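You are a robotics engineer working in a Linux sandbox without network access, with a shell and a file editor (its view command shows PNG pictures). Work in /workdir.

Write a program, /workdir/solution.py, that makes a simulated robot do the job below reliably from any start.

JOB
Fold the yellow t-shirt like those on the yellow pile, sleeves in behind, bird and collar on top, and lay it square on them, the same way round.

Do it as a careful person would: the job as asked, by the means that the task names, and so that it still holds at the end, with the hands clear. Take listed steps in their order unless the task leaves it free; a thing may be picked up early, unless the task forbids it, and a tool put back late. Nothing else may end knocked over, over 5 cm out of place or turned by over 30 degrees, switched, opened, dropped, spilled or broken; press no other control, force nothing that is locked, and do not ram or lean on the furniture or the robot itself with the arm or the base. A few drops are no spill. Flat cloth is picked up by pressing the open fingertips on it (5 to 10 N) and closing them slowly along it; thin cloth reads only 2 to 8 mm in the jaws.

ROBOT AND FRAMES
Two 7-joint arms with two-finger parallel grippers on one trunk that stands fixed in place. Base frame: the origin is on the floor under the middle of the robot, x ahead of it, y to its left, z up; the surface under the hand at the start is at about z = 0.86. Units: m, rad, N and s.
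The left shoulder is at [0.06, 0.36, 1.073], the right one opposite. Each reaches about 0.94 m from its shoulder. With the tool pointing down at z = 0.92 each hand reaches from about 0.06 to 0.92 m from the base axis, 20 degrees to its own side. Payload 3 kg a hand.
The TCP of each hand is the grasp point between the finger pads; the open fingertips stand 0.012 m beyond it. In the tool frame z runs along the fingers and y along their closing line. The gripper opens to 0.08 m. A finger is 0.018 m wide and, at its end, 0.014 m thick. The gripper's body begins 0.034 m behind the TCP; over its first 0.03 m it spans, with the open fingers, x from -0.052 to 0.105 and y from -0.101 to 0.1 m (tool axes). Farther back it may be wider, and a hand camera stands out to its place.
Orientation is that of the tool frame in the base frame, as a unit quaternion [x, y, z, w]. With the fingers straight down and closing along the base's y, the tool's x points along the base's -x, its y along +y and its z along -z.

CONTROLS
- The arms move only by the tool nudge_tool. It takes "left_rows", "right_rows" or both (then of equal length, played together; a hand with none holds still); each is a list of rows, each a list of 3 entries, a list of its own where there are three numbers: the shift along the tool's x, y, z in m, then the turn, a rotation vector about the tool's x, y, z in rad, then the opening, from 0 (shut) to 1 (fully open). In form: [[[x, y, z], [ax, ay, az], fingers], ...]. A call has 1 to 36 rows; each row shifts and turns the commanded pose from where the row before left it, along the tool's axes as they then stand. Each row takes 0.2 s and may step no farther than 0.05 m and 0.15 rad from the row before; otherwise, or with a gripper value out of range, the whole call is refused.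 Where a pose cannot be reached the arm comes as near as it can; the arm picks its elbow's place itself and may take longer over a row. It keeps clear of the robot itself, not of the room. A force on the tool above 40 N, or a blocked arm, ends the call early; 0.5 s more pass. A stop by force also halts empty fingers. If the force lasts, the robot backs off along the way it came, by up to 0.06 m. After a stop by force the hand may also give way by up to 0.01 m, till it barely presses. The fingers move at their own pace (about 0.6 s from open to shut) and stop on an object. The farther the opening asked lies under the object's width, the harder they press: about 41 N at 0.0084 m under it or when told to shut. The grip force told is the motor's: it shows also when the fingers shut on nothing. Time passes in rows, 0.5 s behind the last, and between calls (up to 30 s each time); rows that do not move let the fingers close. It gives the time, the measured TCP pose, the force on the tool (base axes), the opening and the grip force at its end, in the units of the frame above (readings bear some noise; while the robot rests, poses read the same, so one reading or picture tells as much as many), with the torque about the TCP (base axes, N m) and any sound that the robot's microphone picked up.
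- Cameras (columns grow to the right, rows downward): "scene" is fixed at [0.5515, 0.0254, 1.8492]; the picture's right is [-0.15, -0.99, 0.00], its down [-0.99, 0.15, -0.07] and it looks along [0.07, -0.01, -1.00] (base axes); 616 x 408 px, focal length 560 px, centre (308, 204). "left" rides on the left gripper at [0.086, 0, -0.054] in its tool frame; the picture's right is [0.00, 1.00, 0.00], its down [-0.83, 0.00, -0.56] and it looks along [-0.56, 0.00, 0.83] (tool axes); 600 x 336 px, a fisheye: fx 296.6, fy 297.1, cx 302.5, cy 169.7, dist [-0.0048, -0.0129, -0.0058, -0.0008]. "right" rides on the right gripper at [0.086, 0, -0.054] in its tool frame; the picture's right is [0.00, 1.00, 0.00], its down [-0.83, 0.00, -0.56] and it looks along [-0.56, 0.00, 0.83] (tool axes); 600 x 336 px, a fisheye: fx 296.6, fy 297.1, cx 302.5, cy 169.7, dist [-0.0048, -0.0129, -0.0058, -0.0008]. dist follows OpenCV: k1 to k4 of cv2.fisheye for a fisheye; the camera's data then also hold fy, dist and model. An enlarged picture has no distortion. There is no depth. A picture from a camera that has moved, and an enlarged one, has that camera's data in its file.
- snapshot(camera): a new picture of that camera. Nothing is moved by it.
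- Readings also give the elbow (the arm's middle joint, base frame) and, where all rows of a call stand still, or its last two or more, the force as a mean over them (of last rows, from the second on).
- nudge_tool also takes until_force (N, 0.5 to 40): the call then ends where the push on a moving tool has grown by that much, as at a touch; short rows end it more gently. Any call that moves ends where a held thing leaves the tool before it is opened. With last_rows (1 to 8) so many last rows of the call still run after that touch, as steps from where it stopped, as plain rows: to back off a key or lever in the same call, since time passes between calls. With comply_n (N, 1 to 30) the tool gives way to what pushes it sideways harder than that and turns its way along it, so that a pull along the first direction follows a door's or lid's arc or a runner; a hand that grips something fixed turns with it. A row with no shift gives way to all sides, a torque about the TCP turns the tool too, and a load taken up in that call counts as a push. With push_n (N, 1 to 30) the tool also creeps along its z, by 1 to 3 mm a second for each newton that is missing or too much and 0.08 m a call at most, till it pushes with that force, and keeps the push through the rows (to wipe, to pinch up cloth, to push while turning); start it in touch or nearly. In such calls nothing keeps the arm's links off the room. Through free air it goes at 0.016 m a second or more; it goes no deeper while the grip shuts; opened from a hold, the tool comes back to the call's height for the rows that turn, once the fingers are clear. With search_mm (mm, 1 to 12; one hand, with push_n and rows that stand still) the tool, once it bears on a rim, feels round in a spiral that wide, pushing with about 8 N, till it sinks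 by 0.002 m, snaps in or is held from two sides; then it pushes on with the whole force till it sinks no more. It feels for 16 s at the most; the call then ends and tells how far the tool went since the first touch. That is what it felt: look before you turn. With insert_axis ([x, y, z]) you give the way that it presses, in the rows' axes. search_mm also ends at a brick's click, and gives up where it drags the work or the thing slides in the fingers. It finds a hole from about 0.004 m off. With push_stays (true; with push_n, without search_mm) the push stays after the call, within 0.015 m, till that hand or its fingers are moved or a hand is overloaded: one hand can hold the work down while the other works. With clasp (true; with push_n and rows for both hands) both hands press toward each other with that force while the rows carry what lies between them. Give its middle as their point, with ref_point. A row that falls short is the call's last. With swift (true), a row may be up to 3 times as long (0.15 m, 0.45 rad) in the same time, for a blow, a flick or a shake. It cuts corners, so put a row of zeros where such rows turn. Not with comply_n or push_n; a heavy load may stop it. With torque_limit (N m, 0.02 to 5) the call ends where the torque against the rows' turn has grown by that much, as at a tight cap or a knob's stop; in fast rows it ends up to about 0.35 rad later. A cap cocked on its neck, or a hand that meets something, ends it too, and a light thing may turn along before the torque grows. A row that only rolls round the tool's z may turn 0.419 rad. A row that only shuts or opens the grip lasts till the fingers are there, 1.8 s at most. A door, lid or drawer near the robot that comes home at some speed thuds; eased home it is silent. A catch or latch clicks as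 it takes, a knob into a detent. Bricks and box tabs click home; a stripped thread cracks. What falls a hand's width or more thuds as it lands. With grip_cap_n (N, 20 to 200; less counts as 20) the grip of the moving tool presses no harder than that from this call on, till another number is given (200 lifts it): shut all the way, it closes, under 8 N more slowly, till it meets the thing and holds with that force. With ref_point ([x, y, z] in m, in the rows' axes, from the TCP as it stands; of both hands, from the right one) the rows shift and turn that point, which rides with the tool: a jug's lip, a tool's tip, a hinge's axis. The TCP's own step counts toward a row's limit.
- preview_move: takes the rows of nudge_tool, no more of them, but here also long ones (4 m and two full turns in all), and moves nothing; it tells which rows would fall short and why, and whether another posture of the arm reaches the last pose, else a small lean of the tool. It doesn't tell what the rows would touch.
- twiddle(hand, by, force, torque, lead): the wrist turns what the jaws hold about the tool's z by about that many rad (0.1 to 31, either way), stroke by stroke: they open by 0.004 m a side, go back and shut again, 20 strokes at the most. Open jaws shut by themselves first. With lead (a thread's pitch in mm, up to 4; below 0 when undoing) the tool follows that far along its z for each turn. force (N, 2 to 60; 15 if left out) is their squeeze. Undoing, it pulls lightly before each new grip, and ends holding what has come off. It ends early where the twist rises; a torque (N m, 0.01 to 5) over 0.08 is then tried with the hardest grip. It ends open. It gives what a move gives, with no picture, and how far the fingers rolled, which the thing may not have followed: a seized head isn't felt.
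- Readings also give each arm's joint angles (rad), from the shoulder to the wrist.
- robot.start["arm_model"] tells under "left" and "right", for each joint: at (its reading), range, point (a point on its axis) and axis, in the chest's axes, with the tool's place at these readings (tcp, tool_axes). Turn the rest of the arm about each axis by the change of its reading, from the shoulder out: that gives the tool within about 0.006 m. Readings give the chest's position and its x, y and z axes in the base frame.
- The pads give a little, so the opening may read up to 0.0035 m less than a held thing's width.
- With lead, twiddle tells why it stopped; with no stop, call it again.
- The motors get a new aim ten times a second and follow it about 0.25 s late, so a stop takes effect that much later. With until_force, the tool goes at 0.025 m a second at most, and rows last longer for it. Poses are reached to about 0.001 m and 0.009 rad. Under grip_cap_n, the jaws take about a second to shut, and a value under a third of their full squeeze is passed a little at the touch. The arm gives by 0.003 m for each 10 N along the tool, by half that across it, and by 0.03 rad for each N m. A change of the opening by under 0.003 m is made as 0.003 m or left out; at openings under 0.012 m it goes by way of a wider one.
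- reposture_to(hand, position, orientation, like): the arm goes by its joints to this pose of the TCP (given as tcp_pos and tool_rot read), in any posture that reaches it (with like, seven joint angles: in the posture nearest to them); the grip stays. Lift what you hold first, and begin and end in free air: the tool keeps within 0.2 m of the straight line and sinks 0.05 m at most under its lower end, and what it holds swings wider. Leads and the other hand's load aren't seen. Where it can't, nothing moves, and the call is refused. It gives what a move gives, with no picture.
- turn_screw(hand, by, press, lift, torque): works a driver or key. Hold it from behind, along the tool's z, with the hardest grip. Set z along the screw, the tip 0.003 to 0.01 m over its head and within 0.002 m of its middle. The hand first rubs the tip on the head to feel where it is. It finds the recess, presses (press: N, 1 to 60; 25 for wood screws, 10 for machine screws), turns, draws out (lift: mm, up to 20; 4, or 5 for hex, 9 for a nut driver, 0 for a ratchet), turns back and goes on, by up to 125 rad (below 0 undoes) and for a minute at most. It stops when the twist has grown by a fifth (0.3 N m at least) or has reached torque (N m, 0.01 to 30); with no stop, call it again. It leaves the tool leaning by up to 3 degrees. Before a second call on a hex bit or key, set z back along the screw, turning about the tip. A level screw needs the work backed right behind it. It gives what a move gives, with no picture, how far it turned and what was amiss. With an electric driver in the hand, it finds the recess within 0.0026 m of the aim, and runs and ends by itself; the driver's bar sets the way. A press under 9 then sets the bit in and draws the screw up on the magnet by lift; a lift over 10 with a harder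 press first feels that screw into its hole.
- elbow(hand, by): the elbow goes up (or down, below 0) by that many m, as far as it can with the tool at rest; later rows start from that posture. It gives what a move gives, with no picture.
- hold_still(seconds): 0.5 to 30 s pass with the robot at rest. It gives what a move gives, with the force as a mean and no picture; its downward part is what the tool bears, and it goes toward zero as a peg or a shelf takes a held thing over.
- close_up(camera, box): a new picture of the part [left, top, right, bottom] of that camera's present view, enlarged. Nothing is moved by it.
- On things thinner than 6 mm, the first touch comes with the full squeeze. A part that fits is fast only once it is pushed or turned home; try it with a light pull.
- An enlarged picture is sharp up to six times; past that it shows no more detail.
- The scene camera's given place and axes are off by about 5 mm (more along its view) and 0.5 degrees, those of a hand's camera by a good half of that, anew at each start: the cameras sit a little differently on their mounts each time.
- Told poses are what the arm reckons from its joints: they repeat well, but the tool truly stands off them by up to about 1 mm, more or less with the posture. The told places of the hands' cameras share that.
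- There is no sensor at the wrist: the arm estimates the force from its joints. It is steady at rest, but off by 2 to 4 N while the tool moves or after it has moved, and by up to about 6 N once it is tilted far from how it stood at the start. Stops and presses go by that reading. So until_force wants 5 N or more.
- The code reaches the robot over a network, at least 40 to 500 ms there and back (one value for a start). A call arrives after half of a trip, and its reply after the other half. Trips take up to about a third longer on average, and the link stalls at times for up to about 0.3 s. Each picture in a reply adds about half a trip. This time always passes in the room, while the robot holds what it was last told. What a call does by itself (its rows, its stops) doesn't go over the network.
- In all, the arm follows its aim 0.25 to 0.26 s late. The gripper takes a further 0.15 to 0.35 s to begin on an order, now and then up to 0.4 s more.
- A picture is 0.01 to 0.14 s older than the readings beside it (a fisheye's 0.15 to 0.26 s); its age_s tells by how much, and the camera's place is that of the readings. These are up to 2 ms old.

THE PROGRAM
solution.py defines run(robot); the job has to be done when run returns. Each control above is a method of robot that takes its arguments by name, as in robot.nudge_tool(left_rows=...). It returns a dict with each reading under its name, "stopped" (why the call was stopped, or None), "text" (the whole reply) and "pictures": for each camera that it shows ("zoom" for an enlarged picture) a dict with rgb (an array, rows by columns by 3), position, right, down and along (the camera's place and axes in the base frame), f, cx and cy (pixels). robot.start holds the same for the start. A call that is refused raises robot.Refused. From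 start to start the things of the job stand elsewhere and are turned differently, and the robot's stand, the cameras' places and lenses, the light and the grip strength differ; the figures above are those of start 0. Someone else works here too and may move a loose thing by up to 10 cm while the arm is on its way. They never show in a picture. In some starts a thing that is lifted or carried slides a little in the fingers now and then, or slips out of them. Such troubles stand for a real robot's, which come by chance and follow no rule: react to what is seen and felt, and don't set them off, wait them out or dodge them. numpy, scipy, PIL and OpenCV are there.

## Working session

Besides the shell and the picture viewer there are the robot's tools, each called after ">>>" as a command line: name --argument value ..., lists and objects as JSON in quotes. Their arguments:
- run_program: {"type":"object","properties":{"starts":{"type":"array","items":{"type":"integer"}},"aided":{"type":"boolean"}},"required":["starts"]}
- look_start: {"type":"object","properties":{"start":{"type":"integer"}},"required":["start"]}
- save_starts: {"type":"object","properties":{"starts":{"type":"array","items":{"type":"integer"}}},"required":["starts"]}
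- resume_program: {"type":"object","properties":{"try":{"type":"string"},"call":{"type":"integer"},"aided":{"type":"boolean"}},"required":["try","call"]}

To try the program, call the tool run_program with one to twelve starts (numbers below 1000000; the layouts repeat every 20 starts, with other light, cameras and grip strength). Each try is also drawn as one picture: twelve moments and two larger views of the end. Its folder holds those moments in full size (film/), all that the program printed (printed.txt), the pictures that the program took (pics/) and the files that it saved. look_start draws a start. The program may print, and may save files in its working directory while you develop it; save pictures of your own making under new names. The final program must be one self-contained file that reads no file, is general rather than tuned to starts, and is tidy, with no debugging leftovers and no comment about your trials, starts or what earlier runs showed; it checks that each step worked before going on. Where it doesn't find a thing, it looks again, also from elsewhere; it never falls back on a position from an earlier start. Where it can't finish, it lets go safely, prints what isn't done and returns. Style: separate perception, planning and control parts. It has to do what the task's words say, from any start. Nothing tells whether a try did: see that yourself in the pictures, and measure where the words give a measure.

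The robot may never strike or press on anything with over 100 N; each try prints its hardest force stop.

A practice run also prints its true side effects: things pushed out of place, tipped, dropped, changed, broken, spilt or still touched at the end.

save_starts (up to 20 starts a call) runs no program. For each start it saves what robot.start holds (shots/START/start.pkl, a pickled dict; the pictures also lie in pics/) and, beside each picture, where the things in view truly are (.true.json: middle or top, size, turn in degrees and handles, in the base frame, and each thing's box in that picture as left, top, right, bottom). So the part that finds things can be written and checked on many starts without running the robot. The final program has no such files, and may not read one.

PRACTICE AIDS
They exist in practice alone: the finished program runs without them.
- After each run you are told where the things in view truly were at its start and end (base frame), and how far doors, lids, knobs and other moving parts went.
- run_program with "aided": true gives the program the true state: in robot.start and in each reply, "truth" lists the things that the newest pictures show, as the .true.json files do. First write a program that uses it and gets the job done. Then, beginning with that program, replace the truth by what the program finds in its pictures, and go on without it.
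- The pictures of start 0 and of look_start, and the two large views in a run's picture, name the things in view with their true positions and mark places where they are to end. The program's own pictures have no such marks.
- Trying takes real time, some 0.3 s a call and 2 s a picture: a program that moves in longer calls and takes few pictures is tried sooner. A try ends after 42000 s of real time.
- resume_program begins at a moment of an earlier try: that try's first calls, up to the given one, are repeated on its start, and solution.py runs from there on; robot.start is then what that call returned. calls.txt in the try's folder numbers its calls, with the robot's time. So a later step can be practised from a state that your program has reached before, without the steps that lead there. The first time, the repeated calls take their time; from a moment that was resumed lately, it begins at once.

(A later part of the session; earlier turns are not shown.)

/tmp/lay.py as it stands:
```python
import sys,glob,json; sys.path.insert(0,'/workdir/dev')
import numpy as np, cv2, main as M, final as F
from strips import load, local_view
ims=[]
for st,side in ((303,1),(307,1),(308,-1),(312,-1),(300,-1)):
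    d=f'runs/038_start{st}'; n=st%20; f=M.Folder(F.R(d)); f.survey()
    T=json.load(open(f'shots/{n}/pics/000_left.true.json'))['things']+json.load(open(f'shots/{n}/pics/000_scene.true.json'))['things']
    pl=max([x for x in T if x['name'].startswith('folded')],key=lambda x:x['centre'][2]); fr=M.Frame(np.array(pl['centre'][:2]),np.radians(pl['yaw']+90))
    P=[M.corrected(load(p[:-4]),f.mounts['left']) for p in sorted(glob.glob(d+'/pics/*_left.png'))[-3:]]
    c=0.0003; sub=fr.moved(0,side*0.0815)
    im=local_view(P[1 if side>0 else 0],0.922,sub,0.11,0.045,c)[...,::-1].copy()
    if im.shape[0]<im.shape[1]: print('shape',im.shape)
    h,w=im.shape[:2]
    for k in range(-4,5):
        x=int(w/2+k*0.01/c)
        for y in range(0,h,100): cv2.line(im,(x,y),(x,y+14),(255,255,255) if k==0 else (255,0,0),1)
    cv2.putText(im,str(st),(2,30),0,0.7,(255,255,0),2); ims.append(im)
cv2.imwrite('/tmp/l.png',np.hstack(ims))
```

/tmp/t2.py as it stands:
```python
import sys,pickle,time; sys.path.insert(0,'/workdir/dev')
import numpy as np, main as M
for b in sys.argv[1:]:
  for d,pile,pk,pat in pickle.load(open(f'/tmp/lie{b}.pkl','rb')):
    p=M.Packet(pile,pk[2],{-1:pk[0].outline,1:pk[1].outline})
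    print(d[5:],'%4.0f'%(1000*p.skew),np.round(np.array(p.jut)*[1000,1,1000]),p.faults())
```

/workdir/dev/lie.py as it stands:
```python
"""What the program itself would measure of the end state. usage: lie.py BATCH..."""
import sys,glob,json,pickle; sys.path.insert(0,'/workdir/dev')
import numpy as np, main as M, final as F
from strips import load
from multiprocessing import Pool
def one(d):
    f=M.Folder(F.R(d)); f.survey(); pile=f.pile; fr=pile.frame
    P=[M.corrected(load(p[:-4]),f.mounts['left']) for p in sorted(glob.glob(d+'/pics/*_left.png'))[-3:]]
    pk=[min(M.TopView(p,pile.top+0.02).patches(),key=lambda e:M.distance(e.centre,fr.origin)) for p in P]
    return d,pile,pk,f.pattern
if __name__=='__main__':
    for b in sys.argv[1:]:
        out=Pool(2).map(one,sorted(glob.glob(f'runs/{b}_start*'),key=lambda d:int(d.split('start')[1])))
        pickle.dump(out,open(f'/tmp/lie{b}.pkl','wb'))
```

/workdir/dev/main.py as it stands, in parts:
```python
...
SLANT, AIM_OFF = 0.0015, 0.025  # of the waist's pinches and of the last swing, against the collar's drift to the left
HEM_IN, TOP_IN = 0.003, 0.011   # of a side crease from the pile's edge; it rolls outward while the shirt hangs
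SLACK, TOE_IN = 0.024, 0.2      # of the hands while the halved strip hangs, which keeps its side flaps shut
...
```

View /tmp/l.png

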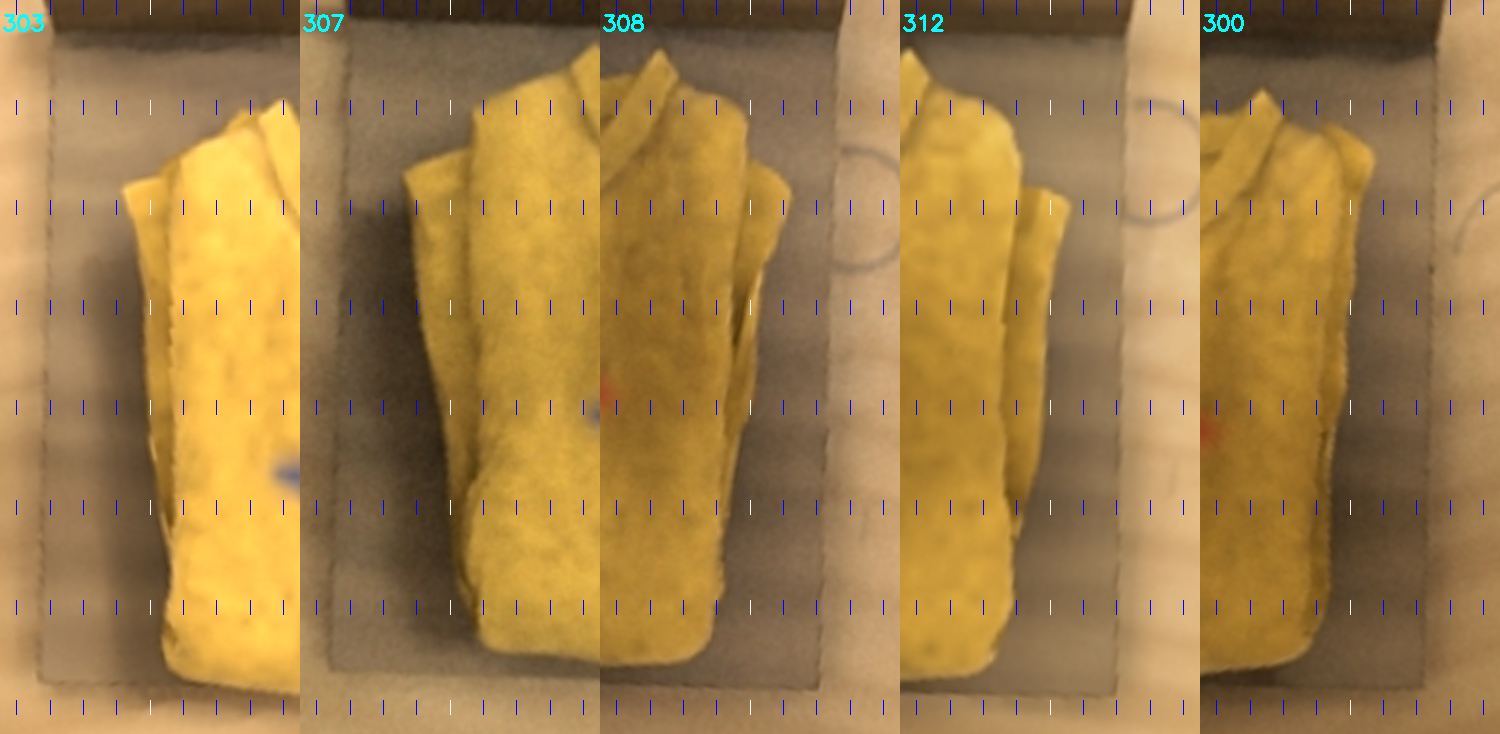

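```bash
cd /workdir && cp dev/main.py dev/main_v10.py && sed -i 's/^HEM_IN, TOP_IN = 0.003, 0.011 /HEM_IN, TOP_IN = 0.007, 0.010 /' dev/main.py && diff dev/main.py dev/main_v10.py; cp dev/main.py solution.py && python -c "import solution"
```

```text
392c392
< HEM_IN, TOP_IN = 0.007, 0.010   # of a side crease from the pile's edge; it rolls outward while the shirt hangs
---
> HEM_IN, TOP_IN = 0.003, 0.011   # of a side crease from the pile's edge; it rolls outward while the shirt hangs
```

>>> run_program --starts '[324,325,327,328,329,332,333,334,335,336,337,339]'

```text
start 324: the program ran to its end; ended at 246 s after 139 calls; force stops 0; side effects: none; picture: runs/039_start324/film.png
truly, at the start (base frame, m): yellow t-shirt middle [0.642, -0.18, 0.862], its own corners (two of the hem, then the upper outer ends) [[0.469, -0.035, 0.862], [0.452, -0.303, 0.865], [0.717, -0.394, 0.863], [0.743, 0.023, 0.863]], the middle of its top edge [0.803, -0.19, 0.862], 100% lying open; folded yellow t-shirt middle [0.602, 0.254, 0.898], turned -99.0 degrees; folded yellow t-shirt middle [0.61, 0.249, 0.878], turned -101.0 degrees; shirt pile board middle [0.613, 0.257, 0.881], turned -100.0 degrees
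truly, at the end (base frame, m): yellow t-shirt middle [0.585, 0.254, 0.922], its own corners (two of the hem, then the upper outer ends) [[0.66, 0.256, 0.924], [0.662, 0.228, 0.918], [0.629, 0.271, 0.932], [0.632, 0.236, 0.923]], the middle of its top edge [0.67, 0.23, 0.917], 28% lying open; folded yellow t-shirt middle [0.603, 0.254, 0.898], turned -99.0 degrees; folded yellow t-shirt middle [0.611, 0.249, 0.878], turned -101.0 degrees; shirt pile board middle [0.613, 0.257, 0.881], turned -100.0 degrees; separated paint bottle middle [0.88, 0.25, 0.908], turned 90.0 degrees; separated paint bottle middle [0.88, 0.18, 0.908], turned 90.0 degrees; blunt pencil middle [0.851, 0.35, 0.864], turned -84.0 degrees; blunt pencil middle [0.851, 0.39, 0.864], turned -87.0 degrees; blunt pencil middle [0.851, 0.43, 0.864], turned -90.0 degrees; airbrush colour cup middle [0.88, 0.07, 0.876], turned 90.0 degrees; airbrush colour cup middle [0.88, 0.01, 0.876], turned 90.0 degrees; paint shaker switch middle [0.988, 0.174, 0.886], turned to -0.0 degrees (shut 0.0, open 36.0)
truly, parts that move: paint shaker switch turns from 0 (shut) to 36 (open) degrees: -0 at the start, -0 to -0 on the way, -0 at the end; ultrasonic run key slides from 0 (shut) to 4 (open) mm: -0 at the start, -0 to -0 on the way, -0 at the end; painting bench top left drawer slides from 0 (shut) to 601 (open) mm: 0 at the start, 0 to 0 on the way, 0 at the end; painting bench bottom left drawer slides from 0 (shut) to 601 (open) mm: 0 at the start, 0 to 0 on the way, 0 at the end; painting bench top far left drawer slides from 0 (shut) to 601 (open) mm: 0 at the start, 0 to 0 on the way, 0 at the end; paint shaker cup turns from 0 (shut) to 360 (open) degrees: -0 at the start, -0 to -0 on the way, -0 at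 the end; shavings drawer slides from 0 (shut) to 78 (open) mm: 0 at the start, 0 to 0 on the way, 0 at the end
Done: the shirt lies folded on the pile.

start 325: the program ran to its end; ended at 230 s after 136 calls; force stops 0; side effects: none; picture: runs/039_start325/film.png
truly, at the start (base frame, m): yellow t-shirt middle [0.642, -0.18, 0.862], its own corners (two of the hem, then the upper outer ends) [[0.456, -0.051, 0.862], [0.465, -0.32, 0.865], [0.737, -0.386, 0.863], [0.723, 0.032, 0.863]], the middle of its top edge [0.803, -0.174, 0.862], 100% lying open; folded yellow t-shirt middle [0.582, 0.248, 0.898], turned -69.0 degrees; folded yellow t-shirt middle [0.589, 0.26, 0.878], turned -72.0 degrees; shirt pile board middle [0.59, 0.256, 0.881], turned -71.0 degrees
truly, at the end (base frame, m): yellow t-shirt middle [0.576, 0.25, 0.92], its own corners (two of the hem, then the upper outer ends) [[0.642, 0.317, 0.915], [0.672, 0.22, 0.92], [0.609, 0.282, 0.926], [0.628, 0.244, 0.913]], the middle of its top edge [0.652, 0.284, 0.912], 29% lying open; folded yellow t-shirt middle [0.582, 0.248, 0.898], turned -69.0 degrees; folded yellow t-shirt middle [0.589, 0.26, 0.878], turned -72.0 degrees; shirt pile board middle [0.59, 0.256, 0.881], turned -71.0 degrees; separated paint bottle middle [0.88, 0.25, 0.908], turned 90.0 degrees; separated paint bottle middle [0.88, 0.18, 0.908], turned 90.0 degrees; blunt pencil middle [0.851, 0.35, 0.864], turned -84.0 degrees; blunt pencil middle [0.851, 0.39, 0.864], turned -87.0 degrees; blunt pencil middle [0.851, 0.43, 0.864], turned -90.0 degrees; airbrush colour cup middle [0.88, 0.07, 0.876], turned 90.0 degrees; airbrush colour cup middle [0.88, 0.01, 0.876], turned 90.0 degrees
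truly, parts that move: paint shaker switch turns from 0 (shut) to 36 (open) degrees: -0 at the start, -0 to -0 on the way, -0 at the end; ultrasonic run key slides from 0 (shut) to 4 (open) mm: -0 at the start, -0 to -0 on the way, -0 at the end; paint shaker cup turns from 0 (shut) to 360 (open) degrees: -0 at the start, -0 to -0 on the way, -0 at the end; painting bench top left drawer slides from 0 (shut) to 601 (open) mm: 0 at the start, 0 to 0 on the way, 0 at the end; painting bench bottom left drawer slides from 0 (shut) to 601 (open) mm: 0 at the start, 0 to 0 on the way, 0 at the end; painting bench top far left drawer slides from 0 (shut) to 601 (open) mm: 0 at the start, 0 to 0 on the way, 0 at the end; painting bench bottom far left drawer slides from 0 (shut) to 601 (open) mm: 0 at the start, 0 to 0 on the way, 0 at the end
Done: the shirt lies folded on the pile.

start 327: the program ran to its end; ended at 285 s after 137 calls; force stops 0; side effects: none; picture: runs/039_start327/film.png
truly, at the start (base frame, m): yellow t-shirt middle [0.642, -0.18, 0.862], its own corners (two of the hem, then the upper outer ends) [[0.482, -0.02, 0.862], [0.442, -0.286, 0.865], [0.698, -0.4, 0.863], [0.76, 0.014, 0.863]], the middle of its top edge [0.801, -0.204, 0.862], 100% lying open; folded yellow t-shirt middle [0.583, 0.246, 0.898], turned -73.0 degrees; folded yellow t-shirt middle [0.591, 0.258, 0.878], turned -76.0 degrees; shirt pile board middle [0.592, 0.254, 0.881], turned -75.0 degrees
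truly, at the end (base frame, m): yellow t-shirt middle [0.575, 0.246, 0.921], its own corners (two of the hem, then the upper outer ends) [[0.644, 0.285, 0.919], [0.656, 0.231, 0.918], [0.608, 0.277, 0.934], [0.628, 0.241, 0.914]], the middle of its top edge [0.659, 0.262, 0.911], 28% lying open; folded yellow t-shirt middle [0.584, 0.247, 0.898], turned -73.0 degrees; folded yellow t-shirt middle [0.591, 0.258, 0.878], turned -76.0 degrees; shirt pile board middle [0.592, 0.254, 0.881], turned -75.0 degrees; separated paint bottle middle [0.88, 0.25, 0.908], turned 90.0 degrees; separated paint bottle middle [0.88, 0.18, 0.908], turned 90.0 degrees; blunt pencil middle [0.851, 0.35, 0.864], turned -84.0 degrees; blunt pencil middle [0.851, 0.39, 0.864], turned -87.0 degrees; blunt pencil middle [0.851, 0.43, 0.864], turned -90.0 degrees; airbrush colour cup middle [0.88, 0.07, 0.876], turned 90.0 degrees; airbrush colour cup middle [0.88, 0.01, 0.876], turned 90.0 degrees
truly, parts that move: paint shaker switch turns from 0 (shut) to 36 (open) degrees: -0 at the start, -0 to -0 on the way, -0 at the end; ultrasonic run key slides from 0 (shut) to 4 (open) mm: -0 at the start, -0 to -0 on the way, -0 at the end; paint shaker cup turns from 0 (shut) to 360 (open) degrees: -0 at the start, -0 to -0 on the way, -0 at the end; painting bench top far left drawer slides from 0 (shut) to 601 (open) mm: 0 at the start, 0 to 0 on the way, 0 at the end; painting bench bottom far left drawer slides from 0 (shut) to 601 (open) mm: 0 at the start, 0 to 0 on the way, 0 at the end
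Done: the shirt lies folded on the pile.

start 328: the program ran to its end; ended at 229 s after 135 calls; force stops 0; side effects: none; picture: runs/039_start328/film.png
truly, at the start (base frame, m): yellow t-shirt middle [0.635, -0.179, 0.862], its own corners (two of the hem, then the upper outer ends) [[0.793, -0.342, 0.862], [0.837, -0.076, 0.865], [0.582, 0.042, 0.863], [0.514, -0.371, 0.863]], the middle of its top edge [0.476, -0.153, 0.862], 100% lying open; folded yellow t-shirt middle [0.598, 0.32, 0.898], turned -80.0 degrees; folded yellow t-shirt middle [0.607, 0.33, 0.878], turned -83.0 degrees; shirt pile board middle [0.607, 0.326, 0.881], turned -81.0 degrees; separated paint bottle middle [0.88, 0.25, 0.908], turned 90.0 degrees; blunt pencil middle [0.851, 0.35, 0.864], turned -84.0 degrees; blunt pencil middle [0.851, 0.39, 0.864], turned -87.0 degrees; separated paint bottle middle [0.88, 0.18, 0.908], turned 90.0 degrees; blunt pencil middle [0.851, 0.43, 0.864], turned -90.0 degrees
truly, at the end (base frame, m): yellow t-shirt middle [0.589, 0.321, 0.92], its own corners (two of the hem, then the upper outer ends) [[0.662, 0.372, 0.919], [0.67, 0.291, 0.922], [0.631, 0.312, 0.913], [0.645, 0.332, 0.913]], the middle of its top edge [0.672, 0.329, 0.912], 29% lying open; folded yellow t-shirt middle [0.598, 0.32, 0.898], turned -80.0 degrees; folded yellow t-shirt middle [0.607, 0.33, 0.878], turned -83.0 degrees; shirt pile board middle [0.607, 0.326, 0.881], turned -81.0 degrees; separated paint bottle middle [0.88, 0.25, 0.908], turned 90.0 degrees; blunt pencil middle [0.851, 0.35, 0.864], turned -84.0 degrees; blunt pencil middle [0.851, 0.39, 0.864], turned -87.0 degrees; blunt pencil middle [0.851, 0.43, 0.864], turned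 -90.0 degrees; separated paint bottle middle [0.88, 0.18, 0.908], turned 90.0 degrees; airbrush colour cup middle [0.88, 0.07, 0.876], turned 90.0 degrees
truly, parts that move: painting bench top far left drawer slides from 0 (shut) to 601 (open) mm: 0 at the start, 0 to 0 on the way, 0 at the end; paint shaker switch turns from 0 (shut) to 36 (open) degrees: -0 at the start, -0 to -0 on the way, -0 at the end; ultrasonic run key slides from 0 (shut) to 4 (open) mm: -0 at the start, -0 to -0 on the way, -0 at the end; paint shaker cup turns from 0 (shut) to 360 (open) degrees: -0 at the start, -0 to -0 on the way, -0 at the end; shavings drawer slides from 0 (shut) to 78 (open) mm: 0 at the start, 0 to 0 on the way, 0 at the end
Done: the shirt lies folded on the pile.

start 329: the program ran to its end; ended at 222 s after 135 calls; force stops 0; side effects: none; picture: runs/039_start329/film.png
truly, at the start (base frame, m): yellow t-shirt middle [0.642, -0.181, 0.862], its own corners (two of the hem, then the upper outer ends) [[0.481, -0.021, 0.862], [0.443, -0.287, 0.865], [0.699, -0.4, 0.863], [0.759, 0.014, 0.863]], the middle of its top edge [0.801, -0.204, 0.862], 100% lying open; folded yellow t-shirt middle [0.563, 0.301, 0.898], turned -89.0 degrees; folded yellow t-shirt middle [0.571, 0.304, 0.878], turned -91.0 degrees; shirt pile board middle [0.573, 0.306, 0.881], turned -90.0 degrees
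truly, at the end (base frame, m): yellow t-shirt middle [0.557, 0.304, 0.922], its own corners (two of the hem, then the upper outer ends) [[0.634, 0.322, 0.919], [0.624, 0.286, 0.928], [0.608, 0.317, 0.933], [0.615, 0.294, 0.923]], the middle of its top edge [0.648, 0.3, 0.926], 28% lying open; folded yellow t-shirt middle [0.563, 0.301, 0.898], turned -89.0 degrees; folded yellow t-shirt middle [0.571, 0.304, 0.878], turned -91.0 degrees; shirt pile board middle [0.573, 0.306, 0.881], turned -90.0 degrees; separated paint bottle middle [0.88, 0.25, 0.908], turned 90.0 degrees; blunt pencil middle [0.851, 0.35, 0.864], turned -84.0 degrees; blunt pencil middle [0.851, 0.39, 0.864], turned -87.0 degrees; separated paint bottle middle [0.88, 0.18, 0.908], turned 90.0 degrees; blunt pencil middle [0.851, 0.43, 0.864], turned -90.0 degrees; airbrush colour cup middle [0.88, 0.07, 0.876], turned 90.0 degrees
truly, parts that move: painting bench top far left drawer slides from 0 (shut) to 601 (open) mm: 0 at the start, 0 to 0 on the way, 0 at the end; ultrasonic run key slides from 0 (shut) to 4 (open) mm: -0 at the start, -0 to -0 on the way, -0 at the end; paint shaker switch turns from 0 (shut) to 36 (open) degrees: -0 at the start, -0 to -0 on the way, -0 at the end; paint shaker cup turns from 0 (shut) to 360 (open) degrees: -0 at the start, -0 to -0 on the way, -0 at the end; shavings drawer slides from 0 (shut) to 78 (open) mm: 0 at the start, 0 to 0 on the way, 0 at the end; painting bench bottom far left drawer slides from 0 (shut) to 601 (open) mm: 0 at the start, 0 to 0 on the way, 0 at the end
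Done: the shirt lies folded on the pile.

start 332: the program ran to its end; ended at 241 s after 135 calls; force stops 0; side effects: none; picture: runs/039_start332/film.png
truly, at the start (base frame, m): yellow t-shirt middle [0.635, -0.18, 0.862], its own corners (two of the hem, then the upper outer ends) [[0.835, -0.287, 0.862], [0.795, -0.02, 0.865], [0.517, 0.014, 0.863], [0.579, -0.4, 0.863]], the middle of its top edge [0.476, -0.204, 0.862], 100% lying open; folded yellow t-shirt middle [0.582, 0.321, 0.898], turned -82.0 degrees; folded yellow t-shirt middle [0.591, 0.33, 0.878], turned -84.0 degrees; shirt pile board middle [0.592, 0.327, 0.881], turned -83.0 degrees; blunt pencil middle [0.851, 0.35, 0.864], turned -84.0 degrees; separated paint bottle middle [0.88, 0.25, 0.908], turned 90.0 degrees; blunt pencil middle [0.851, 0.39, 0.864], turned -87.0 degrees
truly, at the end (base frame, m): yellow t-shirt middle [0.57, 0.322, 0.921], its own corners (two of the hem, then the upper outer ends) [[0.64, 0.355, 0.921], [0.649, 0.297, 0.919], [0.605, 0.356, 0.919], [0.608, 0.288, 0.922]], the middle of its top edge [0.66, 0.318, 0.91], 27% lying open; folded yellow t-shirt middle [0.582, 0.321, 0.898], turned -82.0 degrees; folded yellow t-shirt middle [0.591, 0.33, 0.878], turned -84.0 degrees; shirt pile board middle [0.592, 0.327, 0.881], turned -83.0 degrees; blunt pencil middle [0.851, 0.35, 0.864], turned -84.0 degrees; separated paint bottle middle [0.88, 0.25, 0.908], turned 90.0 degrees; blunt pencil middle [0.851, 0.39, 0.864], turned -87.0 degrees; blunt pencil middle [0.851, 0.43, 0.864], turned -90.0 degrees; separated paint bottle middle [0.88, 0.18, 0.908], turned 90.0 degrees; airbrush colour cup middle [0.88, 0.07, 0.876], turned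 90.0 degrees
truly, parts that move: ultrasonic run key slides from 0 (shut) to 4 (open) mm: -0 at the start, -0 to -0 on the way, -0 at the end; paint shaker switch turns from 0 (shut) to 36 (open) degrees: -0 at the start, -0 to -0 on the way, -0 at the end; painting bench top far left drawer slides from 0 (shut) to 601 (open) mm: 0 at the start, 0 to 0 on the way, 0 at the end; paint shaker cup turns from 0 (shut) to 360 (open) degrees: -0 at the start, -0 to -0 on the way, -0 at the end; shavings drawer slides from 0 (shut) to 78 (open) mm: 0 at the start, 0 to 0 on the way, 0 at the end; painting bench bottom far left drawer slides from 0 (shut) to 601 (open) mm: 0 at the start, 0 to 0 on the way, 0 at the end
Done: the shirt lies folded on the pile.

start 333: the program ran to its end; ended at 233 s after 134 calls; force stops 0; side effects: none; picture: runs/039_start333/film.png
truly, at the start (base frame, m): yellow t-shirt middle [0.635, -0.18, 0.862], its own corners (two of the hem, then the upper outer ends) [[0.824, -0.306, 0.862], [0.81, -0.037, 0.865], [0.537, 0.024, 0.863], [0.558, -0.393, 0.863]], the middle of its top edge [0.474, -0.188, 0.862], 100% lying open; folded yellow t-shirt middle [0.607, 0.28, 0.898], turned -86.0 degrees; folded yellow t-shirt middle [0.617, 0.286, 0.878], turned -89.0 degrees; shirt pile board middle [0.617, 0.286, 0.881], turned -87.0 degrees; separated paint bottle middle [0.88, 0.25, 0.908], turned 90.0 degrees; blunt pencil middle [0.851, 0.35, 0.864], turned -84.0 degrees; separated paint bottle middle [0.88, 0.18, 0.908], turned 90.0 degrees
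truly, at the end (base frame, m): yellow t-shirt middle [0.603, 0.283, 0.92], its own corners (two of the hem, then the upper outer ends) [[0.678, 0.319, 0.916], [0.681, 0.247, 0.915], [0.657, 0.289, 0.916], [0.652, 0.256, 0.924]], the middle of its top edge [0.689, 0.286, 0.91], 29% lying open; folded yellow t-shirt middle [0.608, 0.28, 0.898], turned -86.0 degrees; folded yellow t-shirt middle [0.617, 0.286, 0.878], turned -89.0 degrees; shirt pile board middle [0.618, 0.286, 0.881], turned -87.0 degrees; separated paint bottle middle [0.88, 0.25, 0.908], turned 90.0 degrees; blunt pencil middle [0.851, 0.35, 0.864], turned -84.0 degrees; separated paint bottle middle [0.88, 0.18, 0.908], turned 90.0 degrees; blunt pencil middle [0.851, 0.39, 0.864], turned -87.0 degrees; blunt pencil middle [0.851, 0.43, 0.864], turned -90.0 degrees; airbrush colour cup middle [0.88, 0.07, 0.876], turned 90.0 degrees; paint shaker switch middle [0.988, 0.174, 0.886], turned to -0.0 degrees (shut 0.0, open 36.0); airbrush colour cup middle [0.88, 0.01, 0.876], turned 90.0 degrees
truly, parts that move: paint shaker switch turns from 0 (shut) to 36 (open) degrees: -0 at the start, -0 to -0 on the way, -0 at the end; ultrasonic run key slides from 0 (shut) to 4 (open) mm: -0 at the start, -0 to -0 on the way, -0 at the end; paint shaker cup turns from 0 (shut) to 360 (open) degrees: -0 at the start, -0 to -0 on the way, -0 at the end; shavings drawer slides from 0 (shut) to 78 (open) mm: 0 at the start, 0 to 0 on the way, 0 at the end
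Done: the shirt lies folded on the pile.

start 334: the program ran to its end; ended at 270 s after 137 calls; force stops 0; side effects: none; picture: runs/039_start334/film.png
truly, at the start (base frame, m): yellow t-shirt middle [0.635, -0.18, 0.862], its own corners (two of the hem, then the upper outer ends) [[0.809, -0.325, 0.862], [0.825, -0.056, 0.865], [0.56, 0.035, 0.863], [0.535, -0.383, 0.863]], the middle of its top edge [0.474, -0.17, 0.862], 100% lying open; folded yellow t-shirt middle [0.582, 0.302, 0.898], turned -99.0 degrees; folded yellow t-shirt middle [0.59, 0.296, 0.878], turned -102.0 degrees; shirt pile board middle [0.593, 0.305, 0.881], turned -100.0 degrees; separated paint bottle middle [0.88, 0.25, 0.908], turned 90.0 degrees; separated paint bottle middle [0.88, 0.18, 0.908], turned 90.0 degrees; blunt pencil middle [0.851, 0.35, 0.864], turned -84.0 degrees; blunt pencil middle [0.851, 0.39, 0.864], turned -87.0 degrees; blunt pencil middle [0.851, 0.43, 0.864], turned -90.0 degrees
truly, at the end (base frame, m): yellow t-shirt middle [0.576, 0.306, 0.92], its own corners (two of the hem, then the upper outer ends) [[0.655, 0.334, 0.915], [0.634, 0.247, 0.915], [0.627, 0.303, 0.914], [0.614, 0.27, 0.921]], the middle of its top edge [0.667, 0.295, 0.911], 28% lying open; folded yellow t-shirt middle [0.582, 0.302, 0.898], turned -99.0 degrees; folded yellow t-shirt middle [0.59, 0.296, 0.878], turned -102.0 degrees; shirt pile board middle [0.593, 0.305, 0.881], turned -100.0 degrees; separated paint bottle middle [0.88, 0.25, 0.908], turned 90.0 degrees; blunt pencil middle [0.851, 0.35, 0.864], turned -84.0 degrees; blunt pencil middle [0.851, 0.39, 0.864], turned -87.0 degrees; separated paint bottle middle [0.88, 0.18,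 0.908], turned 90.0 degrees; blunt pencil middle [0.851, 0.43, 0.864], turned -90.0 degrees; airbrush colour cup middle [0.88, 0.07, 0.876], turned 90.0 degrees
truly, parts that move: paint shaker switch turns from 0 (shut) to 36 (open) degrees: -0 at the start, -0 to -0 on the way, -0 at the end; ultrasonic run key slides from 0 (shut) to 4 (open) mm: -0 at the start, -0 to -0 on the way, -0 at the end; paint shaker cup turns from 0 (shut) to 360 (open) degrees: -0 at the start, -0 to -0 on the way, -0 at the end; painting bench top far left drawer slides from 0 (shut) to 601 (open) mm: 0 at the start, 0 to 0 on the way, 0 at the end; shavings drawer slides from 0 (shut) to 78 (open) mm: 0 at the start, 0 to 0 on the way, 0 at the end; painting bench bottom far left drawer slides from 0 (shut) to 601 (open) mm: 0 at the start, 0 to 0 on the way, 0 at the end
Done: the shirt lies folded on the pile.

start 335: the program ran to its end; ended at 226 s after 134 calls; force stops 0; side effects: none; picture: runs/039_start335/film.png
truly, at the start (base frame, m): yellow t-shirt middle [0.642, -0.18, 0.862], its own corners (two of the hem, then the upper outer ends) [[0.451, -0.058, 0.862], [0.47, -0.326, 0.865], [0.744, -0.382, 0.863], [0.715, 0.035, 0.863]], the middle of its top edge [0.803, -0.169, 0.862], 100% lying open; folded yellow t-shirt middle [0.59, 0.273, 0.898], turned -77.0 degrees; folded yellow t-shirt middle [0.598, 0.285, 0.878], turned -79.0 degrees; shirt pile board middle [0.599, 0.281, 0.881], turned -78.0 degrees; blunt pencil middle [0.851, 0.35, 0.864], turned -84.0 degrees; blunt pencil middle [0.851, 0.39, 0.864], turned -87.0 degrees; separated paint bottle middle [0.88, 0.25, 0.908], turned 90.0 degrees; blunt pencil middle [0.851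, 0.43, 0.864], turned -90.0 degrees; separated paint bottle middle [0.88, 0.18, 0.908], turned 90.0 degrees
truly, at the end (base frame, m): yellow t-shirt middle [0.583, 0.27, 0.919], its own corners (two of the hem, then the upper outer ends) [[0.65, 0.316, 0.916], [0.676, 0.227, 0.918], [0.63, 0.297, 0.927], [0.639, 0.261, 0.917]], the middle of its top edge [0.666, 0.285, 0.91], 30% lying open; folded yellow t-shirt middle [0.59, 0.274, 0.898], turned -77.0 degrees; folded yellow t-shirt middle [0.598, 0.285, 0.878], turned -79.0 degrees; shirt pile board middle [0.599, 0.281, 0.881], turned -78.0 degrees; separated paint bottle middle [0.88, 0.25, 0.908], turned 90.0 degrees; separated paint bottle middle [0.88, 0.18, 0.908], turned 90.0 degrees; blunt pencil middle [0.851, 0.35, 0.864], turned -84.0 degrees; blunt pencil middle [0.851, 0.39, 0.864], turned -87.0 degrees; blunt pencil middle [0.851, 0.43, 0.864], turned -90.0 degrees; airbrush colour cup middle [0.88, 0.07, 0.876], turned 90.0 degrees; airbrush colour cup middle [0.88, 0.01, 0.876], turned 90.0 degrees
truly, parts that move: paint shaker switch turns from 0 (shut) to 36 (open) degrees: -0 at the start, -0 to -0 on the way, -0 at the end; ultrasonic run key slides from 0 (shut) to 4 (open) mm: -0 at the start, -0 to -0 on the way, -0 at the end; painting bench top left drawer slides from 0 (shut) to 601 (open) mm: 0 at the start, 0 to 0 on the way, 0 at the end; painting bench bottom left drawer slides from 0 (shut) to 601 (open) mm: 0 at the start, 0 to 0 on the way, 0 at the end; painting bench top far left drawer slides from 0 (shut) to 601 (open) mm: 0 at the start, 0 to 0 on the way, 0 at the end; painting bench bottom far left drawer slides from 0 (shut) to 601 (open) mm: 0 at the start, 0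 to 0 on the way, 0 at the end; paint shaker cup turns from 0 (shut) to 360 (open) degrees: -0 at the start, -0 to -0 on the way, -0 at the end; shavings drawer slides from 0 (shut) to 78 (open) mm: 0 at the start, 0 to 0 on the way, 0 at the end
Done: the shirt lies folded on the pile.

start 336: the program ran to its end; ended at 230 s after 134 calls; force stops 0; side effects: none; picture: runs/039_start336/film.png
truly, at the start (base frame, m): yellow t-shirt middle [0.642, -0.18, 0.862], its own corners (two of the hem, then the upper outer ends) [[0.491, -0.011, 0.862], [0.437, -0.275, 0.865], [0.686, -0.403, 0.863], [0.771, 0.006, 0.863]], the middle of its top edge [0.8, -0.213, 0.862], 100% lying open; folded yellow t-shirt middle [0.592, 0.249, 0.898], turned -73.0 degrees; folded yellow t-shirt middle [0.6, 0.261, 0.878], turned -76.0 degrees; shirt pile board middle [0.601, 0.257, 0.881], turned -75.0 degrees; separated paint bottle middle [0.88, 0.25, 0.908], turned 90.0 degrees; separated paint bottle middle [0.88, 0.18, 0.908], turned 90.0 degrees; blunt pencil middle [0.851, 0.35, 0.864], turned -84.0 degrees; airbrush colour cup middle [0.88, 0.01, 0.876], turned 90.0 degrees; blunt pencil middle [0.851, 0.39, 0.864], turned -87.0 degrees
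truly, at the end (base frame, m): yellow t-shirt middle [0.585, 0.246, 0.921], its own corners (two of the hem, then the upper outer ends) [[0.665, 0.277, 0.921], [0.678, 0.235, 0.916], [0.611, 0.286, 0.928], [0.62, 0.259, 0.92]], the middle of its top edge [0.668, 0.272, 0.923], 27% lying open; folded yellow t-shirt middle [0.592, 0.25, 0.898], turned -73.0 degrees; folded yellow t-shirt middle [0.6, 0.261, 0.878], turned -76.0 degrees; shirt pile board middle [0.601, 0.257, 0.881], turned -75.0 degrees; separated paint bottle middle [0.88, 0.25, 0.908], turned 90.0 degrees; separated paint bottle middle [0.88, 0.18, 0.908], turned 90.0 degrees; blunt pencil middle [0.851, 0.35, 0.864], turned -84.0 degrees; blunt pencil middle [0.851, 0.39, 0.864], turned -87.0 degrees; blunt pencil middle [0.851, 0.43, 0.864], turned -90.0 degrees; airbrush colour cup middle [0.88, 0.07, 0.876], turned 90.0 degrees; airbrush colour cup middle [0.88, 0.01, 0.876], turned 90.0 degrees
truly, parts that move: paint shaker switch turns from 0 (shut) to 36 (open) degrees: -0 at the start, -0 to -0 on the way, -0 at the end; ultrasonic run key slides from 0 (shut) to 4 (open) mm: -0 at the start, -0 to -0 on the way, -0 at the end; paint shaker cup turns from 0 (shut) to 360 (open) degrees: -0 at the start, -0 to -0 on the way, -0 at the end; painting bench top far left drawer slides from 0 (shut) to 601 (open) mm: 0 at the start, 0 to 0 on the way, 0 at the end; painting bench bottom far left drawer slides from 0 (shut) to 601 (open) mm: 0 at the start, 0 to 0 on the way, 0 at the end
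Done: the shirt lies folded on the pile.

start 337: the program ran to its end; ended at 226 s after 134 calls; force stops 0; side effects: none; picture: runs/039_start337/film.png
truly, at the start (base frame, m): yellow t-shirt middle [0.635, -0.181, 0.862], its own corners (two of the hem, then the upper outer ends) [[0.839, -0.28, 0.862], [0.789, -0.015, 0.865], [0.51, 0.009, 0.863], [0.587, -0.402, 0.863]], the middle of its top edge [0.477, -0.21, 0.862], 100% lying open; folded yellow t-shirt middle [0.597, 0.293, 0.898], turned -82.0 degrees; folded yellow t-shirt middle [0.606, 0.303, 0.878], turned -84.0 degrees; shirt pile board middle [0.606, 0.3, 0.881], turned -83.0 degrees; blunt pencil middle [0.851, 0.35, 0.864], turned -84.0 degrees; blunt pencil middle [0.851, 0.39, 0.864], turned -87.0 degrees; separated paint bottle middle [0.88, 0.25, 0.908], turned 90.0 degrees; blunt pencil middle [0.851, 0.43, 0.864], turned -90.0 degrees
truly, at the end (base frame, m): yellow t-shirt middle [0.587, 0.293, 0.92], its own corners (two of the hem, then the upper outer ends) [[0.658, 0.362, 0.922], [0.672, 0.254, 0.915], [0.631, 0.289, 0.917], [0.637, 0.292, 0.923]], the middle of its top edge [0.671, 0.306, 0.914], 29% lying open; folded yellow t-shirt middle [0.597, 0.294, 0.898], turned -82.0 degrees; folded yellow t-shirt middle [0.606, 0.303, 0.878], turned -84.0 degrees; shirt pile board middle [0.606, 0.3, 0.881], turned -83.0 degrees; separated paint bottle middle [0.88, 0.25, 0.908], turned 90.0 degrees; blunt pencil middle [0.851, 0.35, 0.864], turned -84.0 degrees; separated paint bottle middle [0.88, 0.18, 0.908], turned 90.0 degrees; blunt pencil middle [0.851, 0.39, 0.864], turned -87.0 degrees; blunt pencil middle [0.851, 0.43, 0.864], turned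 -90.0 degrees; airbrush colour cup middle [0.88, 0.07, 0.876], turned 90.0 degrees; paint shaker switch middle [0.988, 0.174, 0.886], turned to -0.0 degrees (shut 0.0, open 36.0)
truly, parts that move: paint shaker switch turns from 0 (shut) to 36 (open) degrees: -0 at the start, -0 to -0 on the way, -0 at the end; ultrasonic run key slides from 0 (shut) to 4 (open) mm: -0 at the start, -0 to -0 on the way, -0 at the end; paint shaker cup turns from 0 (shut) to 360 (open) degrees: -0 at the start, -0 to -0 on the way, -0 at the end; painting bench top left drawer slides from 0 (shut) to 601 (open) mm: 0 at the start, 0 to 0 on the way, 0 at the end; painting bench top far left drawer slides from 0 (shut) to 601 (open) mm: 0 at the start, 0 to 0 on the way, 0 at the end; painting bench bottom far left drawer slides from 0 (shut) to 601 (open) mm: 0 at the start, 0 to 0 on the way, 0 at the end; shavings drawer slides from 0 (shut) to 78 (open) mm: 0 at the start, 0 to 0 on the way, 0 at the end
Done: the shirt lies folded on the pile.

start 339: the program ran to its end; ended at 229 s after 136 calls; force stops 0; side effects: none; picture: runs/039_start339/film.png
truly, at the start (base frame, m): yellow t-shirt middle [0.642, -0.179, 0.862], its own corners (two of the hem, then the upper outer ends) [[0.45, -0.06, 0.862], [0.472, -0.328, 0.865], [0.747, -0.381, 0.863], [0.713, 0.036, 0.863]], the middle of its top edge [0.803, -0.166, 0.862], 100% lying open; folded yellow t-shirt middle [0.581, 0.275, 0.898], turned -87.0 degrees; folded yellow t-shirt middle [0.59, 0.28, 0.878], turned -90.0 degrees; shirt pile board middle [0.591, 0.281, 0.881], turned -88.0 degrees; separated paint bottle middle [0.88, 0.25, 0.908], turned 90.0 degrees; separated paint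 bottle middle [0.88, 0.18, 0.908], turned 90.0 degrees; blunt pencil middle [0.851, 0.35, 0.864], turned -84.0 degrees; blunt pencil middle [0.851, 0.39, 0.864], turned -87.0 degrees
truly, at the end (base frame, m): yellow t-shirt middle [0.568, 0.278, 0.921], its own corners (two of the hem, then the upper outer ends) [[0.651, 0.321, 0.916], [0.655, 0.247, 0.921], [0.596, 0.312, 0.922], [0.611, 0.258, 0.922]], the middle of its top edge [0.653, 0.28, 0.912], 28% lying open; folded yellow t-shirt middle [0.581, 0.276, 0.898], turned -87.0 degrees; folded yellow t-shirt middle [0.59, 0.28, 0.878], turned -90.0 degrees; shirt pile board middle [0.591, 0.281, 0.881], turned -88.0 degrees; separated paint bottle middle [0.88, 0.25, 0.908], turned 90.0 degrees; separated paint bottle middle [0.88, 0.18, 0.908], turned 90.0 degrees; blunt pencil middle [0.851, 0.35, 0.864], turned -84.0 degrees; blunt pencil middle [0.851, 0.39, 0.864], turned -87.0 degrees; blunt pencil middle [0.851, 0.43, 0.864], turned -90.0 degrees; airbrush colour cup middle [0.88, 0.07, 0.876], turned 90.0 degrees; airbrush colour cup middle [0.88, 0.01, 0.876], turned 90.0 degrees
truly, parts that move: paint shaker switch turns from 0 (shut) to 36 (open) degrees: -0 at the start, -0 to -0 on the way, -0 at the end; ultrasonic run key slides from 0 (shut) to 4 (open) mm: -0 at the start, -0 to -0 on the way, -0 at the end; painting bench top left drawer slides from 0 (shut) to 601 (open) mm: 0 at the start, 0 to 0 on the way, 0 at the end; painting bench bottom left drawer slides from 0 (shut) to 601 (open) mm: 0 at the start, 0 to 0 on the way, 0 at the end; painting bench top far left drawer slides from 0 (shut) to 601 (open) mm: 0 at the start, 0 to 0 on the way, 0 at the end; painting bench bottom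 far left drawer slides from 0 (shut) to 601 (open) mm: 0 at the start, 0 to 0 on the way, 0 at the end; paint shaker cup turns from 0 (shut) to 360 (open) degrees: -0 at the start, -0 to -0 on the way, -0 at the end; shavings drawer slides from 0 (shut) to 78 (open) mm: 0 at the start, 0 to 0 on the way, 0 at the end
Done: the shirt lies folded on the pile.
```

```bash
cd /workdir && python dev/final.py 039 2>&1 | tail -30; python dev/lie.py 039; python /tmp/t2.py 039
```

```text
start324 pile 172x157 looks 3 strip [144, 142, 136] | size 176x159 turn 0° over pile (collar,fold,left,right) [-11   9   1   2] beyond own 6 bird [-37  -8] 
      len wid fill side 2-98 widths turn 178 160 88 6 9 146 147 153 158 0
start325 pile 171x159 looks 3 strip [146, 143, 142] | size 175x176 turn 1° over pile (collar,fold,left,right) [-3 -1 17  2] beyond own 13 bird [-32   9] 
      len wid fill side 2-98 widths turn 177 178 82 12 14 142 147 158 174 1
start327 pile 172x158 looks 3 strip [144, 140, 142] | size 177x162 turn -3° over pile (collar,fold,left,right) [-1  3  5  3] beyond own 8 bird [-27   3] 
      len wid fill side 2-98 widths turn 179 164 85 8 12 143 145 154 161 -3
start328 pile 172x158 looks 3 strip [145, 147, 143] | size 183x176 turn 3° over pile (collar,fold,left,right) [-2  3 16 -1] beyond own 9 bird [-33  -1] 
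      len wid fill side 2-98 widths turn 185 178 82 9 16 144 149 163 177 3
start329 pile 172x157 looks 3 strip [139, 138, 139] | size 185x161 turn 1° over pile (collar,fold,left,right) [ 1  5  9 -4] beyond own 6 bird [-27   6] 
      len wid fill side 2-98 widths turn 186 163 86 6 11 143 146 151 158 1
start332 pile 171x157 looks 3 strip [140, 138, 132] | size 181x150 turn -4° over pile (collar,fold,left,right) [-1  8  5 -3] beyond own 5 bird [-32   2] 
      len wid fill side 2-98 widths turn 183 152 88 4 13 139 145 147 151 -4
start333 pile 172x158 looks 3 strip [143, 142, 139] | size 175x163 turn -3° over pile (collar,fold,left,right) [-2  0  7  6] beyond own 7 bird [-23   4] 
      len wid fill side 2-98 widths turn 177 164 86 6 11 142 144 154 164 -3
start334 pile 172x157 looks 3 strip [151, 141, 132] | size 185x159 turn 0° over pile (collar,fold,left,right) [ 1  6  2 -1] beyond own 8 bird [-21   2] 
      len wid fill side 2-98 widths turn 187 161 83 8 13 138 144 150 160 0
start335 pile 172x159 looks 3 strip [149, 148, 138] | size 180x180 turn -2° over pile (collar,fold,left,right) [-5  5  9 12] beyond own 12 bird [-32   0] 
      len wid fill side 2-98 widths turn 182 182 80 12 13 143 146 164 181 -2
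start336 pile 172x159 looks 3 strip [148, 143, 141] | size 176x154 turn -1° over pile (collar,fold,left,right) [-2  0  3  2] beyond own 3 bird [-32   1] 
      len wid fill side 2-98 widths turn 179 155 89 3 12 144 147 152 154 -1
start337 pile 172x159 looks 3 strip [142, 146, 142] | size 181x168 turn -1° over pile (collar,fold,left,right) [-3  7  9 -1] beyond own 6 bird [-33   1] 
      len wid fill side 2-98 widths turn 183 170 85 6 12 145 154 163 167 -1
start339 pile 173x159 looks 3 strip [148, 144, 146] | size 183x163 turn 3° over pile (collar,fold,left,right) [-2  7  6 -4] beyond own 5 bird [-37  -2] 
      len wid fill side 2-98 widths turn 184 164 87 5 13 148 151 157 164 3
039_start324    6 [ 5. -1. 33.] []
039_start325    6 [16.  1. 42.] []
039_start327   -8 [ 6.  1. 12.] []
039_start328   -3 [19.  1. 41.] []
039_start329   13 [ 9.  1. 46.] []
039_start332    1 [ 5.  1. 14.] []
039_start333   -2 [10.  1. 44.] []
039_start334    6 [ 5.  1. 11.] []
039_start335   -6 [14. -1. 46.] []
039_start336   -1 [ 5. -1. 58.] []
039_start337    1 [10.  1. -1.] []
039_start339    1 [ 6.  1. 37.] []
```

View /tmp/m.png

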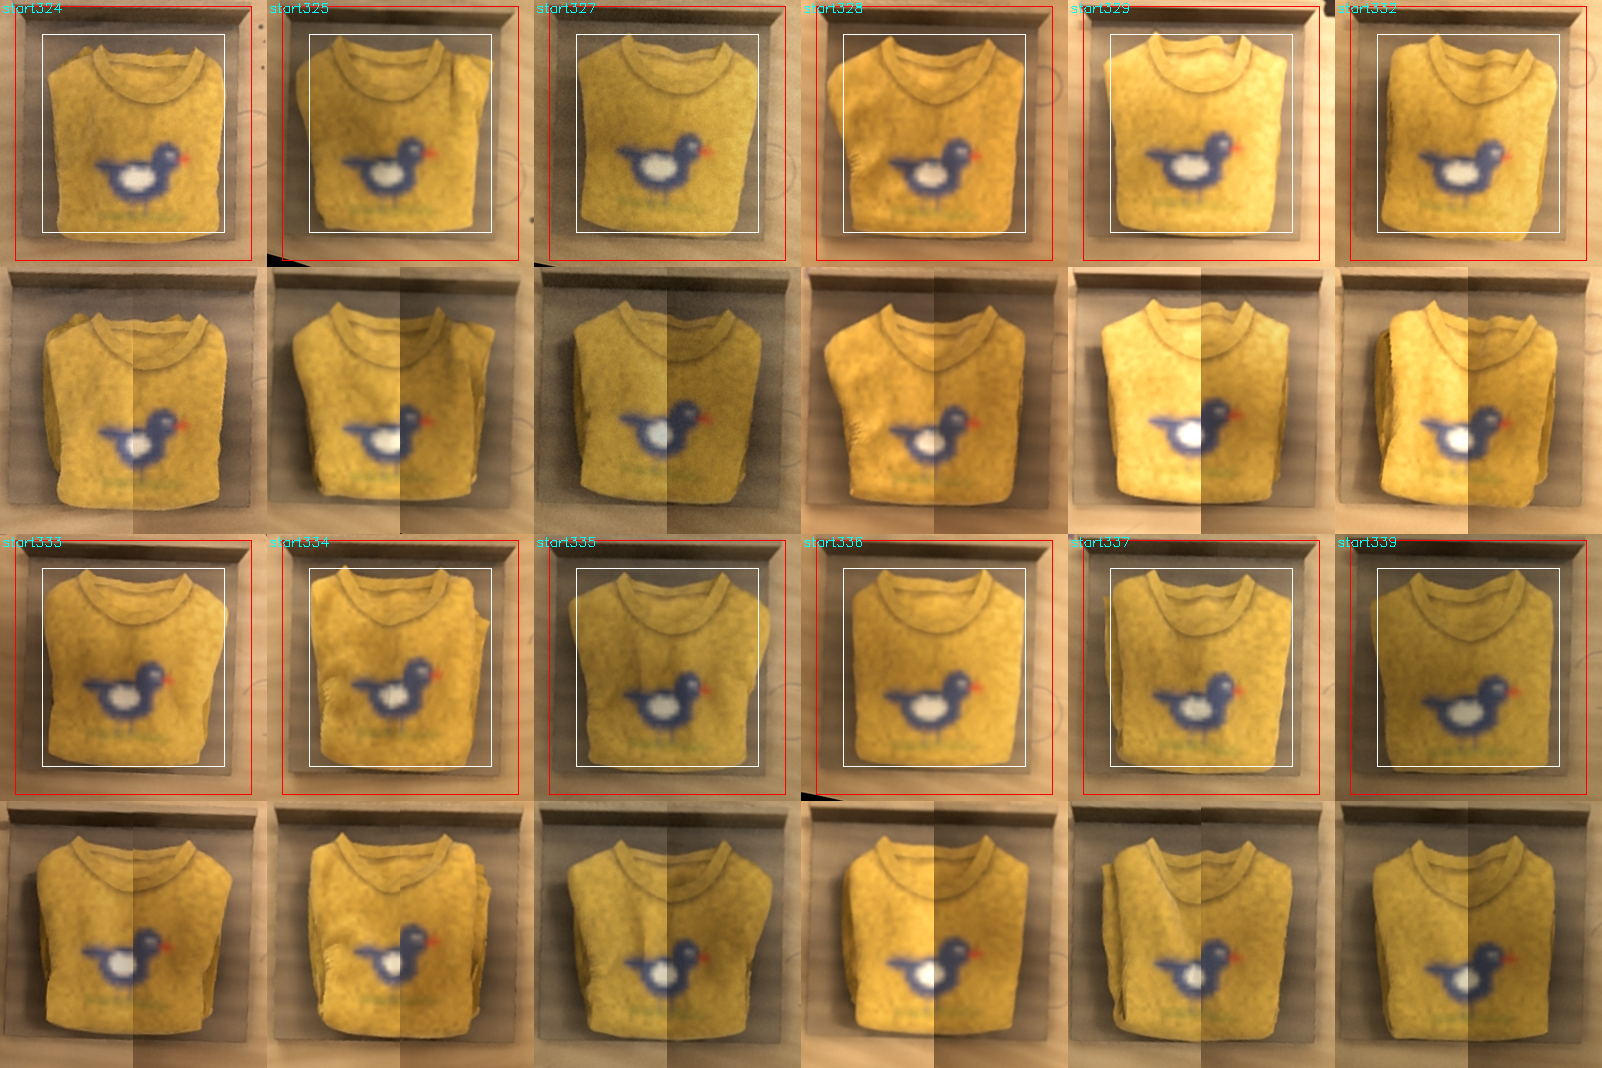

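```bash
cd /workdir && cmp solution.py dev/main.py && cmp solution.py runs/039_start324/solution.py && echo same && sed -i "s/for st,side in .*/for st,side in ((337,1),(334,-1),(325,-1),(328,1),(335,-1)):/; s/038_start/039_start/" /tmp/lay.py && python /tmp/lay.py; for d in runs/039_*; do echo $d $(cat $d/printed.txt) hold_still:$(grep -c hold_still $d/calls.txt); done
```

```text
same
runs/039_start324 Done: the shirt lies folded on the pile. hold_still:0
runs/039_start325 Done: the shirt lies folded on the pile. hold_still:0
runs/039_start327 Done: the shirt lies folded on the pile. hold_still:0
runs/039_start328 Done: the shirt lies folded on the pile. hold_still:0
runs/039_start329 Done: the shirt lies folded on the pile. hold_still:0
runs/039_start332 Done: the shirt lies folded on the pile. hold_still:0
runs/039_start333 Done: the shirt lies folded on the pile. hold_still:0
runs/039_start334 Done: the shirt lies folded on the pile. hold_still:0
runs/039_start335 Done: the shirt lies folded on the pile. hold_still:0
runs/039_start336 Done: the shirt lies folded on the pile. hold_still:0
runs/039_start337 Done: the shirt lies folded on the pile. hold_still:0
runs/039_start339 Done: the shirt lies folded on the pile. hold_still:0
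```

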